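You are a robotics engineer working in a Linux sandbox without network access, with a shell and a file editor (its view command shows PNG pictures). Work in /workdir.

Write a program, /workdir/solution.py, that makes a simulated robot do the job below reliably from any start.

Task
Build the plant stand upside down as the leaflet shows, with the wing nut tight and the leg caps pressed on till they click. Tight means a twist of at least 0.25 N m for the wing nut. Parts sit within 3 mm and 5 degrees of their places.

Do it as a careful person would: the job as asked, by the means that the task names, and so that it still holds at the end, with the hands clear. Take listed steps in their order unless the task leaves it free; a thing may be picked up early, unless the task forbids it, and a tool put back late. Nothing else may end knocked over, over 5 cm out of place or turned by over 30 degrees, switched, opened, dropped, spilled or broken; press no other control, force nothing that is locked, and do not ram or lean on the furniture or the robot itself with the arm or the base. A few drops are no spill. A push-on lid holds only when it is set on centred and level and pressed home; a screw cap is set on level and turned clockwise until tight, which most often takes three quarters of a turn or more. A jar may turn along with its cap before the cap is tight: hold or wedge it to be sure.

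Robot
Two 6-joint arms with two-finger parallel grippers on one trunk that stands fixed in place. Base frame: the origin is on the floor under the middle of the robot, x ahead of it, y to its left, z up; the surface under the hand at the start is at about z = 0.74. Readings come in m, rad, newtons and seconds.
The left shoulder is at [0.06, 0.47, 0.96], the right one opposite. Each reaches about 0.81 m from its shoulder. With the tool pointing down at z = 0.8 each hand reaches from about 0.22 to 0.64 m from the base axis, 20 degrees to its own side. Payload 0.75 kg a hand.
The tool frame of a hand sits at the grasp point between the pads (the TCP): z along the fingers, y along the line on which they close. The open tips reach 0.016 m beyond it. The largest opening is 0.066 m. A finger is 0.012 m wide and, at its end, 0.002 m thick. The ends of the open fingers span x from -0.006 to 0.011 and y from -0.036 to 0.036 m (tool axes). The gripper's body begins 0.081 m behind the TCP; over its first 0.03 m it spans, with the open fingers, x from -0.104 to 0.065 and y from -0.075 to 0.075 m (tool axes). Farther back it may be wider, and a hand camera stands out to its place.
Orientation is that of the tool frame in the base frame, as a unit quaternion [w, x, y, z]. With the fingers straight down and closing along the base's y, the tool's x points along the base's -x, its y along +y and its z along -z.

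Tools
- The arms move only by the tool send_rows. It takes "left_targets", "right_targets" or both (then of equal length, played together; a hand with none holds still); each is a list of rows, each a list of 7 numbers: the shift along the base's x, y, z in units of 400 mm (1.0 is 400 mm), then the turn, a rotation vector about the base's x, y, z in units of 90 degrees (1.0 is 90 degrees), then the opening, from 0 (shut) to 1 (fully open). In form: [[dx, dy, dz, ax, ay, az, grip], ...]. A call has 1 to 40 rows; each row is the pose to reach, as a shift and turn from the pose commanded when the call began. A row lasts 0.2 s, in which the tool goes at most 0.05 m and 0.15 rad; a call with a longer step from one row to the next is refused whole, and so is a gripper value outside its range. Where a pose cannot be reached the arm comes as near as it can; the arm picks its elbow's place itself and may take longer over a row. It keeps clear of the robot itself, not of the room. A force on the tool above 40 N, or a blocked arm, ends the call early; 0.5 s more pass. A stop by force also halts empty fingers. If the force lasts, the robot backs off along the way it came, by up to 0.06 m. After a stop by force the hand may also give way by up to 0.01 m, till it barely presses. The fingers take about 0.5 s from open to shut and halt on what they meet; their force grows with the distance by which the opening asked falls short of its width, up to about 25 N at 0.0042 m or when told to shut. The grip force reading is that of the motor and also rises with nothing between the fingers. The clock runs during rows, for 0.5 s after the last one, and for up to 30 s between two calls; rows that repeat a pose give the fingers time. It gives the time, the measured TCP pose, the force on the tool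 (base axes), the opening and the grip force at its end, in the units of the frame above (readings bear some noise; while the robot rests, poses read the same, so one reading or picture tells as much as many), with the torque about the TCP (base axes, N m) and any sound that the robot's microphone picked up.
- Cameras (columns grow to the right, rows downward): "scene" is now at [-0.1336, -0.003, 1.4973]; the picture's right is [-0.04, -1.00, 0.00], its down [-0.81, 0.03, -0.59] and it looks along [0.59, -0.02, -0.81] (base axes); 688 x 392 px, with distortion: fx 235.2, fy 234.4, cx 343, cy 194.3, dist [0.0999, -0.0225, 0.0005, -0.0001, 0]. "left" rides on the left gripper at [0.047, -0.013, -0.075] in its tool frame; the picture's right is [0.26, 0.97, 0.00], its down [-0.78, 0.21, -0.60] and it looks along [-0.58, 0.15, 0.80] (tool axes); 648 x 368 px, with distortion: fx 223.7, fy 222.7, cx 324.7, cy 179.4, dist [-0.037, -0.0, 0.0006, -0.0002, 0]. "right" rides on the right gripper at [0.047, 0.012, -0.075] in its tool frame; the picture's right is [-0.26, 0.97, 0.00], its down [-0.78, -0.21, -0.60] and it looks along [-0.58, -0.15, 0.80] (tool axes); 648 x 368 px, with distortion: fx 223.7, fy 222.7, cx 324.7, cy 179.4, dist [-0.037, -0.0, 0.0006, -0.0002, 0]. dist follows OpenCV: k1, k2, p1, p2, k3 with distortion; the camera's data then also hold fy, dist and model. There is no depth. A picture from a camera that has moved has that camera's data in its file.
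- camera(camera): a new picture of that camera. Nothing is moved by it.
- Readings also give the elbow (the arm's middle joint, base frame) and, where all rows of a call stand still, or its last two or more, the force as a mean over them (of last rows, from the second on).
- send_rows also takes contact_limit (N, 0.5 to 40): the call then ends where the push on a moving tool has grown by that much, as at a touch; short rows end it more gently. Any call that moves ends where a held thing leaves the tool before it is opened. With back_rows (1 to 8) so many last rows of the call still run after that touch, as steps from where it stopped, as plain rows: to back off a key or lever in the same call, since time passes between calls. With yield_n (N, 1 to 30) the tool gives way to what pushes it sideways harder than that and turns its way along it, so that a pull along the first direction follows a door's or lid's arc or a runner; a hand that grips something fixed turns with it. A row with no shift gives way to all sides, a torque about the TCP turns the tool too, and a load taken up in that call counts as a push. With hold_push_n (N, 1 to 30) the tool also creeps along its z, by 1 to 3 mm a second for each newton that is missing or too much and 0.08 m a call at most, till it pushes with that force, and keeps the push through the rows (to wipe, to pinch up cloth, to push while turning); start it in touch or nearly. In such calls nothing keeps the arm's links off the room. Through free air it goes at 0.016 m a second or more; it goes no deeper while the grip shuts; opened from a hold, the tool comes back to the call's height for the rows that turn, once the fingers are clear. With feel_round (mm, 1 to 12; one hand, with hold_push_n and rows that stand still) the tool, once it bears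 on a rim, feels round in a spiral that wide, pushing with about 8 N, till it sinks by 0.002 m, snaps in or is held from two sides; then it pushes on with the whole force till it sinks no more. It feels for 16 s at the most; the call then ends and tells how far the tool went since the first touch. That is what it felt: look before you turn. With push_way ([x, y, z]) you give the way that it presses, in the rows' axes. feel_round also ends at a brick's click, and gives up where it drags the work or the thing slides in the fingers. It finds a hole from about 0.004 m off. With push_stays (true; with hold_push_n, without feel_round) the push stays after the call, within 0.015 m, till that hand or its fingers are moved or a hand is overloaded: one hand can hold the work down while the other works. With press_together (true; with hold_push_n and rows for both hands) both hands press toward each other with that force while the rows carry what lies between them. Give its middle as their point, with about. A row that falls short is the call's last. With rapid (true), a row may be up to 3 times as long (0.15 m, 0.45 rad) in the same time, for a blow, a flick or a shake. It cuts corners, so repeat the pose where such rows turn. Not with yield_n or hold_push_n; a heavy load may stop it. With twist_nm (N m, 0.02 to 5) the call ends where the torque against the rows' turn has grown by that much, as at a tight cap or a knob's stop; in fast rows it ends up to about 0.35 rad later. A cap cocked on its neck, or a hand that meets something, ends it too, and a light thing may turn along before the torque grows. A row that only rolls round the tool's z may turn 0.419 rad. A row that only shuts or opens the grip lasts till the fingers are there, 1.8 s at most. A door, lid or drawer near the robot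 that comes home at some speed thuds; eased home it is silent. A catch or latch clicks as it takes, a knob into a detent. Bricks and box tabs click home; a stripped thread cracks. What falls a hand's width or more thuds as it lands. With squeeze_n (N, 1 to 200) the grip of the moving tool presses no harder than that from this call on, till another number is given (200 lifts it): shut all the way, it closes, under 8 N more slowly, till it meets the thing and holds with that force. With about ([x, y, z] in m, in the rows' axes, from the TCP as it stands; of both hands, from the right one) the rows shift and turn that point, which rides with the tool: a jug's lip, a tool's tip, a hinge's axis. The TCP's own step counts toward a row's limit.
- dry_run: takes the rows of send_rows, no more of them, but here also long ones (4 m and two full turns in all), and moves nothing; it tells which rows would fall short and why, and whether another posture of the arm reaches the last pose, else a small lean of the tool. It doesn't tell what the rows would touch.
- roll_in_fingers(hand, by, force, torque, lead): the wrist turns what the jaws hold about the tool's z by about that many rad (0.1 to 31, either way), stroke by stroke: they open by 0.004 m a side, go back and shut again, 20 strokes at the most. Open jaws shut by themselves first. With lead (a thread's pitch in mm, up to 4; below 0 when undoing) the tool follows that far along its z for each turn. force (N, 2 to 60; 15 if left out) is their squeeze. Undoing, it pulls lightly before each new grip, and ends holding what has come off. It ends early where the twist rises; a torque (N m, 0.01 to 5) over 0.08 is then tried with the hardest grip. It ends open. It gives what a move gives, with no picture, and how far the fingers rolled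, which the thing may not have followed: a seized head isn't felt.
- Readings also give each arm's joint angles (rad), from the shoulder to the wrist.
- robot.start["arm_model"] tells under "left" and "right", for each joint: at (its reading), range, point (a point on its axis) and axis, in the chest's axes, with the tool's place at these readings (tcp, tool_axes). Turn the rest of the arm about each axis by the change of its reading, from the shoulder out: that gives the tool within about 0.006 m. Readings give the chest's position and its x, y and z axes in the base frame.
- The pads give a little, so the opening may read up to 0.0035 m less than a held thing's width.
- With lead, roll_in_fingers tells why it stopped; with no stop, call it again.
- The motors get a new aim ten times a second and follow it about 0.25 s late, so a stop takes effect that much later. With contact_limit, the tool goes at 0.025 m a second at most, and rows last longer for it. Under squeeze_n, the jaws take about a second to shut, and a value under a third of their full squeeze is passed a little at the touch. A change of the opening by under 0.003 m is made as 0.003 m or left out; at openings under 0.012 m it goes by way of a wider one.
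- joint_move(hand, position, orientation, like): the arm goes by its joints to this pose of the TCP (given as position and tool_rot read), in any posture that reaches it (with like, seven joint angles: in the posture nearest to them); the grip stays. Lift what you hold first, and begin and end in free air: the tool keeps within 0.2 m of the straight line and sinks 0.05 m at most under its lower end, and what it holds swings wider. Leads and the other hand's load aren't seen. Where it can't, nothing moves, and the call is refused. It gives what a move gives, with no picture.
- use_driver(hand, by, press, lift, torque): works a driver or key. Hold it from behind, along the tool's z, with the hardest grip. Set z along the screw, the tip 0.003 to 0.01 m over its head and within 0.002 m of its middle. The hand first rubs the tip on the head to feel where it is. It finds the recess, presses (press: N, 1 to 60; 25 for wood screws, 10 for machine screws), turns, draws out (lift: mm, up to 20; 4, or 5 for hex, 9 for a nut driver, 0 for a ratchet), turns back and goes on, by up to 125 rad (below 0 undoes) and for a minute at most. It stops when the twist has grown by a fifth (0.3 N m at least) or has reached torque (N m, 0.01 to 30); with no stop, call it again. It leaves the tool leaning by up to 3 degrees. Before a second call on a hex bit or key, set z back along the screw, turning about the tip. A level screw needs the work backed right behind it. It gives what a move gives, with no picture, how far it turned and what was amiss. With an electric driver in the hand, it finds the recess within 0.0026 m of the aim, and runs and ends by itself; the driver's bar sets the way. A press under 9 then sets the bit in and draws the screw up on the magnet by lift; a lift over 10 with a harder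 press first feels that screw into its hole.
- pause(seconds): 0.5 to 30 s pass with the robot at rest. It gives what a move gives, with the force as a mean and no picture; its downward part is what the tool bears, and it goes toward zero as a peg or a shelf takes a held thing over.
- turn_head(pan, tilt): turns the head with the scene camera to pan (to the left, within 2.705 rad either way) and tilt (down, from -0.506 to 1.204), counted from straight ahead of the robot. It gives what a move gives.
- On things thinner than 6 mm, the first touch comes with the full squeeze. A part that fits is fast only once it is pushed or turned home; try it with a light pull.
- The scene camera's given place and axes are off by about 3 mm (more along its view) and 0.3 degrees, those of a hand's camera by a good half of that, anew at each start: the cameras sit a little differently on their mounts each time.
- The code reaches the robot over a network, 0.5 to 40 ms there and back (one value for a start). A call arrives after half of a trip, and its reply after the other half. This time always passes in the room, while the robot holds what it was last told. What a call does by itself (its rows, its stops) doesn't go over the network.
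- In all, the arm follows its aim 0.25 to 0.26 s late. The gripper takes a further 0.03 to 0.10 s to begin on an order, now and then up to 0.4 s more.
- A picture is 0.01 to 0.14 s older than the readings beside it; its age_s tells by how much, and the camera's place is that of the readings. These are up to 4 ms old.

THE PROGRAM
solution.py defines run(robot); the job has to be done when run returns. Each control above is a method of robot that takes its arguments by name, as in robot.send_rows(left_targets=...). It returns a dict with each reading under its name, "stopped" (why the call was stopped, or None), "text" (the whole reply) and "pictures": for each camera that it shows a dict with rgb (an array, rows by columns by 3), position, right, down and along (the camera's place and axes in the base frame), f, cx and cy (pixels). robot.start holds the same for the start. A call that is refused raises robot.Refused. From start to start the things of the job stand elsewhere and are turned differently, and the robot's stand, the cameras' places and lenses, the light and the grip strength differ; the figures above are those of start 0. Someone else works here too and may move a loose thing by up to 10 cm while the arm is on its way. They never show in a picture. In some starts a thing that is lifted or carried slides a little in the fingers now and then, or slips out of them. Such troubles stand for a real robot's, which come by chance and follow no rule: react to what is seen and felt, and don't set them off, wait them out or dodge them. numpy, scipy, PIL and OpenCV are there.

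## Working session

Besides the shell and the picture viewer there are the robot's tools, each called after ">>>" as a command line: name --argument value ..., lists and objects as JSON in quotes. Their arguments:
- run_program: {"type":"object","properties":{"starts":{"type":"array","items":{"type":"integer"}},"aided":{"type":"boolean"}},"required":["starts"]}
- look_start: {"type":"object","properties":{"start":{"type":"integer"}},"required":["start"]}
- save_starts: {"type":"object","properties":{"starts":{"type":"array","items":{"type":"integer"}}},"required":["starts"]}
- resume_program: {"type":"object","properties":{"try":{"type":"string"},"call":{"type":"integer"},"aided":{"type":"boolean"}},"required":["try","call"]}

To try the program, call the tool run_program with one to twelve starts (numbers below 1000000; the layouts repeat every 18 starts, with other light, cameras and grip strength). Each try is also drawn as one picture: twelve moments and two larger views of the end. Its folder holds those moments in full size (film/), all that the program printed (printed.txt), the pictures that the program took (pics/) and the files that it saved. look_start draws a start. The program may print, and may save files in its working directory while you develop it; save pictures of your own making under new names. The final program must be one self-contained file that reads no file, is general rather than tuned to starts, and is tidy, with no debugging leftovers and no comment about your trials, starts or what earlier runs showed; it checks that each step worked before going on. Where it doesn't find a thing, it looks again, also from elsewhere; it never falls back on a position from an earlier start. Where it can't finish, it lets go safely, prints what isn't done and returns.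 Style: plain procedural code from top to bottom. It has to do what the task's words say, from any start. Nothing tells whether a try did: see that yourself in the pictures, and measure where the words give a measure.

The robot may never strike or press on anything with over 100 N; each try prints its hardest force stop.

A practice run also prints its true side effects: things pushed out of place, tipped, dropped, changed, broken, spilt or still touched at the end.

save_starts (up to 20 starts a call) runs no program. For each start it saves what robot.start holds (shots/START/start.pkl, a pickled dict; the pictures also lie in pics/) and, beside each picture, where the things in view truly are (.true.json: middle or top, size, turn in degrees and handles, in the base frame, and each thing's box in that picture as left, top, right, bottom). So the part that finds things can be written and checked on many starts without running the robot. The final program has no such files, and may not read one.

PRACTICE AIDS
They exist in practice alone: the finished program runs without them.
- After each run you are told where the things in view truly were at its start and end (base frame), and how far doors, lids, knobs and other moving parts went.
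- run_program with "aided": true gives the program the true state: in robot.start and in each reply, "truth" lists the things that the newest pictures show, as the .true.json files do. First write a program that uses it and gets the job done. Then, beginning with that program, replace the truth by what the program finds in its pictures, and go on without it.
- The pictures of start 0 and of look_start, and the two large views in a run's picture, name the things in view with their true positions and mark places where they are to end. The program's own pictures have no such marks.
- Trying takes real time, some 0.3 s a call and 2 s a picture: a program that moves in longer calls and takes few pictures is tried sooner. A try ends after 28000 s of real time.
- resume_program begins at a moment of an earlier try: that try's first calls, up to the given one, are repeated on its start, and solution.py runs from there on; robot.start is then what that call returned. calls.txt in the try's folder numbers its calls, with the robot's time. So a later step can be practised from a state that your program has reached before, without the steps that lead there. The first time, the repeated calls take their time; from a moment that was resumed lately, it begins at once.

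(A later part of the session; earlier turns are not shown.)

```bash
cd /workdir && cat src/p7_survey.py
```

```text
# ---------------------------------------------------------------- finding things anywhere on the table
# Pictures are laid out on a ground grid. Patches of the right colour are tried with the models.

CELL = 0.004
GROUND = np.stack(np.meshgrid(np.arange(0.12, 1.0, CELL), np.arange(-0.72, 0.72, CELL), [TABLE], indexing="ij"), -1)[:, :, 0]
GREEN, GREY, WARM = range(3)
TINTS = np.array([(0, 0), (0.22, 0.2), (0.38, -0.25)])
PATCHES = dict(top=(WARM, 0.16, 0.02), leg=(WARM, 0.06, 0.003), disc=(GREY, 0.06, 0.003), cap=(GREY, 0.02, 0.01), nut=(GREY, 0.02, 0.008))


def ground_pixels(view, height):
    """The pixel of each grid cell at this height, and whether the picture shows it."""
    points = apply(inverse(view["pose"]), GROUND.reshape(-1, 3) + UP * height)
    shown = in_sight(view, points, [([box_solid(TRUNK[0][0])], inverse(view["pose"]))])
    shown &= np.hypot(points[:, 0], points[:, 1]) < 1.8 * points[:, 2]
    pixels = np.where(shown[:, None], np.rint(project(view, points)), 0).astype(int).reshape(GROUND.shape[:2] + (2,))
    return (pixels[..., 1], pixels[..., 0]), shown.reshape(GROUND.shape[:2])


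def colours(view):
    """Each pixel as green, grey or warm, judged against the table's own tint."""
    if "colours" not in view:
        light = np.log(cv2.GaussianBlur(view["image"], (0, 0), 0.7) + 6)
        tint = light[..., [0, 2]] - light[..., 1:2]
        pixels, shown = ground_pixels(view, 0)
        table = tint[pixels][shown & (GROUND[..., 0] < 0.8) & (tint[pixels].max(2) < -0.06)]
        tint -= np.median(table, 0) if len(table) > 100 else (-0.2, -0.22)
        view["colours"] = np.linalg.norm(tint[:, :, None] - TINTS, axis=3).argmin(2)
    return view["colours"]


def silhouettes(view, things):
    """The pixels that these things cover."""
    back = inverse(view["pose"])
    corners = [apply(back @ thing["pose"], box_corners(np.add(box, (-0.003, 0.003) * 3)))
               for thing in things if thing["pose"] is not None for box in thing["model"]["boxes"]]
    return cv2.dilate(outline_mask(view, [box for box in corners if box[:, 2].min() > 0.02]), np.ones((3, 3), np.uint8)) > 0


def find_table(job, view):
    """The outline of the green table top, as far as it is seen. Its front edge is straight; what juts out there is floor."""
    pixels, shown = ground_pixels(view, 0)
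    green = cv2.morphologyEx((shown & (colours(view)[pixels] == GREEN)).astype(np.uint8), cv2.MORPH_OPEN, np.ones((9, 9), np.uint8))
    _, labels, stats, _ = cv2.connectedComponentsWithStats(green)
    table = labels == 1 + stats[1:, cv2.CC_STAT_AREA].argmax()
    table[:int(np.percentile(table.argmax(0)[table.any(0)], 40))] = False
    job["table"] = prism(cv2.convexHull(GROUND[table][:, :2].astype(np.float32))[:, 0], 0, 1)[:-2]


def inside_table(job, points):
    """How far points lie within the table's outline."""
    return (job["table"][:, 3] - points[..., :2] @ job["table"][:, :2].T).min(-1)


def find_fixtures(job, view):
    """The white leaflet and what else stands at the back, as stepped boxes that lean back like the leaflet."""
    pixels, shown = ground_pixels(view, 0)
    colour, light, within = colours(view)[pixels], view["image"][pixels].mean(2), shown & (inside_table(job, GROUND) > 0.02)
    white = (colour == GREY) & (light > 1.5 * np.median(light[within & (colour == GREEN)])) & within
    white = cv2.morphologyEx(white.astype(np.uint8), cv2.MORPH_CLOSE, np.ones((11, 11), np.uint8))
    other = cv2.morphologyEx(white | (within & (colour != GREEN) & (GROUND[..., 0] > 0.74)), cv2.MORPH_OPEN, np.ones((13, 7), np.uint8))
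    for outline in cv2.findContours(other, cv2.RETR_EXTERNAL, cv2.CHAIN_APPROX_SIMPLE)[0]:
        cv2.fillConvexPoly(other, cv2.convexHull(outline), 1)
    job["fixtures"] = []
    for column in range(0, GROUND.shape[1] - 10, 10):
        cells = GROUND[:, column:column + 10][other[:, column:column + 10] > 0]
        if len(cells):
            front, left, right = cells[:, 0].min(), cells[:, 1].min() - 0.01, cells[:, 1].max() + 0.01
            job["fixtures"].append(([(front + 0.018 * k, 1.1, left, right, TABLE, TABLE + 0.068 * (k + 1)) for k in range(4)], np.eye(4)))


def support_height(job, point):
    top = job["top"]["pose"]
    on_top = top is not None and np.abs(place_of(inverse(top), point)[:2]).max() < TOP_HALF
    return TABLE + TOP_THICK * on_top


def patches(job, view, kind):
    """The middles of the patches that have this kind's colour and size and belong to nothing known.
    To a grey thing, the top and the plates of the legs on it are just ground."""
    colour, size, height = PATCHES[kind]
    ground = 0.004 if colour == GREY else -1
    known = [dict(job["top"], model=dict(boxes=[box for box in job["top"]["model"]["boxes"] if box[5] > ground]))] + job["things"][1:]
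    pixels, shown = ground_pixels(view, height)
    within = np.maximum(inside_table(job, GROUND), inside_table(job, GROUND + (0.1, 0, 0))) > 0.01
    cover = ((colours(view) == colour) & ~silhouettes(view, known))[pixels] & shown
    cells = int(size / CELL) | 1
    score = cv2.GaussianBlur(cv2.blur(cover.astype(np.float32), (cells, cells)), (0, 0), cells / 5)
    if size > 0.04:
        score -= 0.7 * cv2.blur(cover.astype(np.float32), (3 * cells, 3 * cells))
    else:
        score -= 1.4 * cv2.blur((cover | ~shown).astype(np.float32), (17, 17))
    score *= within & (GROUND[..., 0] < 0.76)
    found = []
    while len(found) < 8 and score.max() > 0.2:
        point = GROUND.reshape(-1, 3)[score.argmax()] + UP * height
        score[np.linalg.norm(GROUND - point, axis=2) < max(size, 0.026)] = 0
        eye = view["pose"][:3, 3]
        raised = point + (eye - point) * TOP_THICK / (eye - point)[2]
        if clearance(job["fixtures"] + [TRUNK], point[None, None])[0] > 0:
            found.append(raised if support_height(job, raised) > TABLE else point)
    return found


def lowest_of(thing, pose):
    return apply(pose, thing["model"]["edges"][:, :3])[:, 2].min()


def fit_patch(job, view, thing, point):
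    """The best fit to a patch. A thing that has fallen can lie in several ways, and lean on something too."""
    model, kind = thing["model"], thing["kind"]
    floor = TABLE + TOP_THICK if kind == "top" else support_height(job, point)
    fits = []
    for rest in RESTS[kind] if thing["dropped"] else RESTS[kind][:1]:
        pose = shifted(rest, np.r_[(point - place_of(rest, model["middle"]))[:2], floor])
        for slack in (1, 5) if thing["dropped"] else (1,):
            fit = search_near(job, view, thing, pose, 0.03 if kind in ("top", "leg") else 0.014, np.pi if tilt_of(rest) > 0.01 else model["period"] / 2, slack)
            fits.append((merit(fit) * (1 if slack == 1 else 0.85 * (lowest_of(thing, fit["pose"]) > floor - 0.003)), fit))
    return max(fits, key=lambda entry: entry[0])[1]


def at_height(thing, pose, height, eye):
    """A pose slid along the line of sight from the eye till it has this height."""
    ray = place_of(pose, thing["model"]["middle"]) - eye
    return shifted(pose, ray * (height - pose[2, 3]) / ray[2])


def at_rest(job, thing, pose, eye=None):
    """A fitted pose, set exactly on its support if it nearly is."""
    floor = TABLE + TOP_THICK if thing["kind"] == "top" else support_height(job, place_of(pose, thing["model"]["middle"]))
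    if thing["kind"] == "top" or (tilt_of(pose) < 0.05 and pose[2, 3] < floor + 0.007):
        return levelled(pose if eye is None else at_height(thing, pose, floor, eye), floor)
    gap = lowest_of(thing, pose) - floor
    if gap > 0.004:
        return pose
    return shifted(pose, -UP * gap) if eye is None else at_height(thing, pose, pose[2, 3] - gap, eye)


def stands_out(job, view, thing, pose):
    """Whether a small thing lies on the table, with its green all round, or on the stand."""
    inner = outline_mask(view, [apply(inverse(view["pose"]) @ pose, box_corners(box)) for box in thing["model"]["boxes"]])
    ring = cv2.dilate(inner, np.ones((13, 13), np.uint8)) > cv2.dilate(inner, np.ones((5, 5), np.uint8))
    lowest, colour = lowest_of(thing, pose), colours(view)[ring & ~view["blind"]]
    if support_height(job, place_of(pose, thing["model"]["middle"])) > TABLE:
        return lowest < TABLE + TOP_THICK + 0.025 and (colour != GREY).sum() > 0.45 * ring.sum()
    return lowest < TABLE + 0.01 and (colour != GREY).sum() > 0.7 * ring.sum() and (colour == GREEN).sum() > 0.4 * ring.sum()


def find_things(job, view, kinds, farthest=np.inf):
    """Look in one picture for the things of these kinds whose places are not known."""
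    for kind in kinds:
        missing = [thing for thing in job["things"] if thing["kind"] == kind and thing["pose"] is None]
        for point in patches(job, view, kind) if missing else ():
            if not missing or np.linalg.norm(point - view["pose"][:3, 3]) > farthest:
                continue
            thing = min(missing, key=lambda thing: np.linalg.norm(thing["last place"] - point))
            fit = fit_patch(job, view, thing, point)
            pose = at_rest(job, thing, fit["pose"], view["pose"][:3, 3])
            note("   patch", kind, point.round(3), fit["count"], round(fit["share"], 2), stands_out(job, view, thing, pose)) if VERBOSE else 0  #D
            if not convincing(fit) or clearance(obstacles(job, missing), place_of(pose, thing["model"]["middle"])[None, None])[0] < 0:
                continue
            if kind not in ("cap", "nut") or stands_out(job, view, thing, pose):
                note("  found", kind, pose[:3, 3].round(3), round(np.degrees(yaw_of(pose))), "tilt", round(tilt_of(pose), 2), fit["count"], round(fit["share"], 2))  #D
                thing["pose"], missing = pose, [other for other in missing if other is not thing]


def well_seen(job, view, places):
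    """Which places the picture shows from near by and with a margin all round."""
    points = apply(inverse(view["pose"]), (places[:, None] + round_edge(0, 0, 0.01, 0.022, 4)[:, :3]).reshape(-1, 3))
    seen = in_sight(view, points, neighbours(job, view, None)) & (np.linalg.norm(points, axis=1) < 0.42)
    return seen.reshape(-1, 4).all(1)


def look_toward(job, arm, target, distance, places, worth):
    """Take a picture toward the target, from where it shows most of the places that are worth seeing."""
    poses = np.concatenate([viewpoints(job, arm, target, distance + more, TABLE + 0.06) for more in (0, 0.06)])
    if len(poses) == 0:
        return None
    rays = target - place_of(poses, arm["mount"][:3, 3])
    slant = np.hypot(rays[:, 0], rays[:, 1]) / -rays[:, 2]
    effort = np.abs(backward(arm["hand"], poses) - true_joints(arm)) @ (0.3, 0.3, 0.3, 0.1, 0.1, 0.05)
    poses = poses[np.argsort(effort + slant + job["chance"].random(len(poses)))[:20]]
    lens = dict(arm["lens"], blind=finger_mask(arm["lens"], arm["mount"], arm["opening"]))
    travel(job, arm, max(poses, key=lambda pose: worth @ well_seen(job, dict(lens, pose=pose @ arm["mount"]), places)))
    return hand_view(job, arm)


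def nearer_arm(job, place):
    return job["left" if place[1] > 0 else "right"]


def find_missing(job, kinds):
    """Find the things of these kinds: round where they were last, then farther and farther off."""
    def missing():
        return [thing for thing in job["things"] if thing["kind"] in kinds and thing["pose"] is None]

    places = GROUND[::6, ::6].reshape(-1, 3)
    places = places[(np.maximum(inside_table(job, places), inside_table(job, places + (0.04, 0, 0))) > 0) & (places[:, 0] < 0.74)]
    places = places[clearance(job["fixtures"] + [TRUNK], places[:, None]) > 0.01]
    places[:, 2], unseen = [support_height(job, place) for place in places], np.ones(len(places))
    for look in range(16):
        if look == 2 and any(thing["kind"] in ("top", "leg", "disc") for thing in missing()):
            find_things(job, scene_view(job), ("top", "leg", "disc"))
        if not missing():
            return
        spread = 0.08 if missing()[0]["seen before"] else 0.6
        worth = unseen / (1 + (np.linalg.norm(places - missing()[0]["last place"], axis=1) / spread) ** 2) ** 2
        distances = np.linalg.norm(places[:, None] - places, axis=2)
        target = places[((distances < spread / 5 + 0.02) @ worth * np.sqrt(unseen)).argmax()]
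        view = look_toward(job, nearer_arm(job, target), target, 0.2 if missing()[0]["seen before"] else 0.28, places, worth)
        unseen[np.linalg.norm(places - target, axis=1) < 0.05] *= 0.5
        if view:
            find_things(job, view, list(PATCHES), 0.45)
            unseen[well_seen(job, view, places)] *= 0.15
    if missing():
        raise Setback("the %s is not to be seen" % missing()[0]["kind"])


def lose(thing):
    """Forget a thing's pose. Till a big thing is found again, the arms keep off all that is round its last place."""
    place = np.r_[place_of(thing["pose"], thing["model"]["middle"])[:2], TABLE]
    half, height = np.max(thing["model"]["boxes"], 0)[[1, 5]] + (0.05, thing["pose"][2, 3] - TABLE)
    zone = [([centred_box(half, half, -0.1, min(height, 0.15))], upright(*place))] if thing["kind"] in ("top", "leg") else []
    thing.update({"last place": place, "seen before": True, "pose": None, "zone": zone})


def fit_again(job, view, thing, model=None):
    """The best fit near a thing's known pose. A cap's bevel makes it seem larger, smaller or more tilted than it is."""
    pose, eye, middle = thing["pose"], view["pose"][:3, 3], thing["model"]["middle"]
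    fit = fit_resting(job, view, thing, pose, model=model)
    if thing["kind"] == "cap":
        fit = max([fit] + [fit_resting(job, view, thing, at_height(thing, pose, pose[2, 3] - less, eye), 2) for less in (0.003, 0.007)], key=merit)
    if fit["share"] < 0.8:
        fit = max([fit] + [fit_resting(job, view, thing, shifted(fit["pose"], shift), model=model)
                           for shift in 0.003 * np.vstack([np.eye(3), -np.eye(3)])], key=merit)
    if fit["share"] < 0.75:
        fit = max(fit, search_near(job, view, thing, pose, 0.02, 0.3), key=merit)
    if thing["kind"] == "cap":
        axes = fit["pose"][:3, :3] if thing["dropped"] else about(2, yaw_of(fit["pose"] @ inverse(pose))) @ pose[:3, :3]
        seen = frame(axes, place_of(fit["pose"], middle) - axes @ middle)
        fit["pose"] = at_height(thing, seen, np.clip(seen[2, 3], pose[2, 3] - 0.001, pose[2, 3] + 0.003), eye)
    return fit


def see_again(job, view, thing, model=None):
    """The pose of a known thing as this picture shows it. If it has moved, the plan is void."""
    fit = fit_again(job, view, thing, model)
    note("  see", thing["kind"], fit["count"], round(fit["share"], 2), mm(difference(thing["pose"], fit["pose"]))) if not convincing(fit) or VERBOSE else 0  #D
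    if fit["share"] > 0.75 and fit["count"] < 25:
        raise Setback("too little of the %s is in sight" % thing["kind"])
    if not convincing(fit) and not (thing["kind"] == "cap" and fit["share"] > 0.5 and bare_share(job, view, thing, fit["pose"]) < 0.1):
        lose(thing)
        find_things(job, view, [thing["kind"]])
        raise Setback("the %s is not where it was" % thing["kind"])
    thing["pose"] = at_rest(job, thing, fit["pose"])
    return fit["pose"]


def bare_share(job, view, thing, pose):
    """How much of the place where a thing should be shows the bare table."""
    radius, height = dict(top=(0.1, 0), leg=(0.024, 0.003), disc=(0.028, 0.003), cap=(0.005, CAP_HEIGHT), nut=(0.002, 0.008))[thing["kind"]]
    points = apply(inverse(view["pose"]) @ pose, round_edge(*thing["model"]["middle"][:2], height, radius, 16)[:, :3])
    pixels = project(view, points[in_sight(view, points, neighbours(job, view, thing))]).astype(int)
    return (colours(view)[pixels[:, 1], pixels[:, 0]] == GREEN).sum() / max(12, len(pixels))


def watch(job, view, farthest=0.3):
    """Notice if someone has moved a loose thing, and touch up the poses of legs that are near. Small things are judged from near by only."""
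    for thing in job["things"]:
        if thing["pose"] is None or any(job[hand]["load"] is thing for hand in HANDS) or tilt_of(thing["pose"]) > 0.1:
            continue
        distance = np.linalg.norm(thing["pose"][:3, 3] - view["pose"][:3, 3])
        if (distance < farthest or thing["kind"] not in ("cap", "nut")) and bare_share(job, view, thing, thing["pose"]) > 0.35:
            fit = fit_again(job, view, thing)
            note("  watch", thing["kind"], round(bare_share(job, view, thing, thing["pose"]), 2), round(distance, 2), fit["count"], round(fit["share"], 2), mm(difference(thing["pose"], fit["pose"])[:3]), "call", job["calls"])  #D
            if fit["share"] < 0.55 and bare_share(job, view, thing, fit["pose"]) > 0.3:
                lose(thing)
                find_things(job, view, [thing["kind"]])
                raise Setback("the %s has been moved" % thing["kind"])
        if thing["kind"] == "leg" and distance < 0.25:
            fit = fit_again(job, view, thing)
            if fit["share"] > 0.8 and fit["count"] > 80:
                note("  touch up", fit["count"], round(fit["share"], 2), mm(difference(thing["pose"], fit["pose"]))) if apart(thing["pose"], fit["pose"]) > 0.006 else 0  #D
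                thing["pose"] = at_rest(job, thing, fit["pose"])
```

```bash
cd /workdir && cat src/p3_vision.py
```

```text
# ---------------------------------------------------------------- fitting models to pictures

def colour_step(change):
    grey = change.mean(-1)
    return np.sqrt(grey ** 2 + 3 * ((change - grey[..., None]) ** 2).sum(-1))


def make_view(picture, pose=None):
    """A picture with its lens, the camera's pose, and the pixels that show nothing of use."""
    if pose is None:
        axes = np.array([picture["right"], picture["down"], picture["along"]]).T
        pose = frame(Rotation.from_matrix(axes).as_matrix(), picture["position"])
    image = cv2.GaussianBlur(np.asarray(picture["rgb"], np.float32), (0, 0), 0.6)
    return dict(image=image, grain=np.median(colour_step(np.diff(image[::4], axis=1))), pose=pose,
                focal=np.array([picture["f"], picture["fy"]]), centre=np.array([picture["cx"], picture["cy"]]),
                dist=np.array(picture["dist"], float), blind=np.zeros(image.shape[:2], bool))


def project(view, points):
    depth = np.maximum(points[..., 2], 1e-3)
    x, y = points[..., 0] / depth, points[..., 1] / depth
    k1, k2, p1, p2 = view["dist"][:4]
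    r2 = np.minimum(x * x + y * y, 3.5)
    gain = 1 + k1 * r2 + k2 * r2 * r2
    bent = np.stack([x * gain + 2 * p1 * x * y + p2 * (r2 + 2 * x * x), y * gain + p1 * (r2 + 2 * y * y) + 2 * p2 * x * y], -1)
    return bent * view["focal"] + view["centre"]


def sample(image, pixels):
    flat = pixels.reshape(-1, 2).astype(np.float32)
    padded = np.vstack([flat, np.zeros((-len(flat) % 512, 2), np.float32)]).reshape(-1, 512, 2)
    values = cv2.remap(image, padded, None, cv2.INTER_LINEAR, borderMode=cv2.BORDER_REPLICATE)
    return values.reshape((-1,) + image.shape[2:])[:len(flat)].reshape(pixels.shape[:-1] + image.shape[2:])


def outline_mask(view, point_sets):
    """The pixels inside the convex outline of any of these sets of points (camera frame)."""
    mask = np.zeros(view["blind"].shape, np.uint8)
    for points in point_sets:
        corners = np.clip(project(view, points) * 8, -16000, 16000).astype(np.int32)
        cv2.fillConvexPoly(mask, cv2.convexHull(corners), 1, shift=3)
    return mask


def finger_mask(view, mount, opening):
    pieces = both_fingers(FINGER_BLADE, opening) + both_fingers(FINGER_KNUCKLE, opening)
    mask = outline_mask(view, [apply(inverse(mount), piece) for piece in pieces])
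    return cv2.dilate(mask, np.ones((7, 7), np.uint8)) > 0


def edge_places(edges, eye):
    """Where the edges appear from the eye: rods and bevels show their outline. Also which of them are
    distinct: a broad bevel before a face seen nearly edge on is too easily taken for its far edge."""
    side = np.cross(edges[:, 3:6], eye - edges[:, :3])
    side /= np.linalg.norm(side, axis=1)[:, None] + 1e-12
    outward = edges[:, 7:]
    across = (side * outward).sum(1)
    way = np.where((np.abs(across) < 0.707)[:, None], outward, side * np.sign(across)[:, None])
    distinct = (edges[:, 6] < 0.0015) | (np.abs(across) < 0.5) | (np.abs(across) >= 0.707)
    return edges[:, :3] + np.where(outward.any(1)[:, None], way, side) * edges[:, 6:7], distinct


def hidden(points, eye, solids, shrink=0.0006):
    covered = np.zeros(len(points), bool)
    for planes in solids:
        rate = (eye - points) @ planes[:, :3].T
        rate[np.abs(rate) < 1e-12] = 1e-12
        meet = (planes[:, 3] - shrink - points @ planes[:, :3].T) / rate
        covered |= np.maximum(np.where(rate < 0, meet, 0).max(1), 0) < np.minimum(np.where(rate > 0, meet, 1).min(1), 1)
    return covered


def in_sight(view, points, others):
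    """Which points (camera frame) are in the picture and behind neither a finger nor another thing."""
    pixels = project(view, points)
    height, width = view["blind"].shape
    seen = (points[:, 2] > 0.02) & np.all((pixels > 2) & (pixels < (width - 3, height - 3)), axis=1)
    seen[seen] = ~view["blind"][pixels[seen, 1].astype(int), pixels[seen, 0].astype(int)]
    for solids, pose in others:
        back = inverse(pose)
        seen[seen] = ~hidden(apply(back, points[seen]), back[:3, 3], solids, -0.001)
    return seen


def visible_edges(view, model, pose, others=()):
    """Model points, pixels and picture normals of the edges in sight; poses are in the camera frame."""
    eye = inverse(pose)[:3, 3]
    points, distinct = edge_places(model["edges"], eye)
    seen = distinct & in_sight(view, apply(pose, points), others)
    seen[seen] = ~hidden(points[seen], eye, model["solids"])
    points, ways = points[seen], model["edges"][seen, 3:6]
    placed = apply(pose, points)
    pixels = project(view, placed)
    along = project(view, apply(pose, points + 1e-4 * ways)) - pixels
    length = np.linalg.norm(along, axis=1)
    keep = length > 0.25e-4 * view["focal"][0] / placed[:, 2]
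    return points[keep], pixels[keep], along[keep][:, ::-1] * [-1, 1] / length[keep, None]


def nearest_edges(view, pixels, normals, spread):
    """Offset and strength of the likeliest edge along each normal."""
    reach = 2 * int(2 * spread + 1) + 2
    steps = np.arange(-reach, reach + 1) * 0.5
    sideways = np.array([-1.0, 0.0, 1.0])[:, None] * (normals[:, None, None, ::-1] * [1, -1])
    colours = sample(view["image"], pixels[:, None, None] + steps[:, None, None] * normals[:, None, None] + sideways).mean(2)
    strength = (colour_step(colours[:, 2:] - colours[:, :-2]) - view["grain"]) / (colours.mean((1, 2))[:, None] * 0.5 + 20)
    before, here, after = strength[:, :-2], strength[:, 1:-1], strength[:, 2:]
    peak = (here > before) & (here >= after) & (here > 0.015)
    offset = np.where(peak, steps[2:-2] + 0.25 * (before - after) / np.minimum(before - 2 * here + after, -1e-9), 0)
    strength = np.where(peak, here, 0)
    best = np.arange(len(pixels)), (np.minimum(strength, 0.6) * np.exp(-0.5 * (offset / spread) ** 2)).argmax(1)
    return offset[best], strength[best]


def edge_slopes(view, pose, points, normals):
    """How each edge moves in the picture with a nudge of the pose."""
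    placed = apply(pose, points)
    pixels = project(view, placed)
    shift = np.stack([((project(view, placed + 1e-5 * pose[:3, k]) - pixels) * normals).sum(1) / 1e-5 for k in range(3)], 1)
    return np.c_[shift, np.cross(points, shift)]


WIDE, NARROW = (6, 4, 2.5, 1.5, 1, 1), (1.5, 1, 1)


def trust(*spreads):
    return np.diag(1 / np.array(spreads, float) ** 2)


def refine(view, model, pose, prior, others=(), spreads=WIDE):
    """Pull a model's pose (camera frame) onto the edges within these spreads (pixels); the prior holds it back."""
    expected = pose
    for spread in spreads:
        points, pixels, normals = visible_edges(view, model, pose, others)
        if len(points) < 8:
            return dict(pose=expected, count=0, share=0.0)
        offset, strength = nearest_edges(view, pixels, normals, spread)
        slopes = edge_slopes(view, pose, points, normals)
        pull, step = prior @ difference(expected, pose), np.zeros(6)
        for width in (2 * spread, spread, 0.6 * spread, 0.6 * spread):
            weights = np.minimum(strength / 0.2, 1) / (1 + ((offset - slopes @ step) / width) ** 2) ** 2 / max(0.5, spread / 4) ** 2
            weight = slopes.T @ (slopes * weights[:, None])
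            step = np.linalg.solve(weight + prior, slopes.T @ (weights * offset) - pull)
        pose = nudged(pose, step)
    met = (np.abs(offset - slopes @ step) < 1) & (strength > 0.025)
    return dict(pose=pose, count=int(met.sum()), share=met.mean())


def edge_maps(view, blur):
    """Blurred edge strength of the picture, one map for each of eight directions."""
    if blur not in view:
        grey = view["image"].mean(2)
        layers = np.dstack([grey, (view["image"] - grey[..., None]) * 1.73])
        dx, dy = cv2.Sobel(layers, cv2.CV_32F, 1, 0) / 8, cv2.Sobel(layers, cv2.CV_32F, 0, 1) / 8
        xx, xy, yy = (dx * dx).sum(2), (dx * dy).sum(2), (dy * dy).sum(2)
        angle = 0.5 * np.arctan2(2 * xy, xx - yy)
        strength = np.clip((np.sqrt(xx + yy) / (cv2.GaussianBlur(grey, (0, 0), 2) * 0.5 + 20) - 0.03) / 0.2, 0, 1)
        strength[view["blind"]] = 0
        maps = [blur * cv2.GaussianBlur((strength * np.cos(angle - k * np.pi / 8) ** 8).astype(np.float32), (0, 0), blur) for k in range(8)]
        maps = np.array([layer - 0.7 * cv2.GaussianBlur(layer, (0, 0), 3 * blur + 3) for layer in maps])
        maps[:, view["blind"]] = maps[:, [0, -1]] = maps[:, :, [0, -1]] = 0
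        view[blur] = maps
    return view[blur]


def sweep(view, model, pose, span, yaws, blur=2):
    """Slide and turn a model over the table round a pose; gives the poses that meet most edges, best first."""
    maps, back = edge_maps(view, blur), inverse(view["pose"])
    step = 1.3 * blur * np.linalg.norm(pose[:3, 3] - view["pose"][:3, 3]) / view["focal"][0]
    line = np.arange(-np.ceil(span / step), np.ceil(span / step) + 1) * step
    shifts = np.stack(np.meshgrid(line, line, [0]), -1).reshape(-1, 3)
    edges, found = model["edges"][::max(1, len(model["edges"]) // 200)], []
    for yaw in yaws:
        trial = turned(pose, yaw, model["middle"])
        seen = back @ trial
        eye = inverse(seen)[:3, 3]
        points, distinct = edge_places(edges, eye)
        free = distinct & ~hidden(points, eye, model["solids"])
        placed = apply(seen, points[free])
        along = project(view, apply(seen, points[free] + 1e-4 * edges[free, 3:6])) - project(view, placed)
        direction = np.round(np.arctan2(along[:, 0], -along[:, 1]) / (np.pi / 8)).astype(int) % 8
        pixels = np.rint(project(view, placed + (shifts @ back[:3, :3].T)[:, None]))
        pixels = np.clip(pixels, 0, (maps.shape[2] - 1, maps.shape[1] - 1)).astype(int)
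        scores = maps[direction, pixels[..., 1], pixels[..., 0]].sum(1) / max(1, free.sum())
        found.append((scores.max(), shifted(trial, shifts[scores.argmax()])))
    return [trial for _, trial in sorted(found, key=lambda entry: -entry[0])]
```

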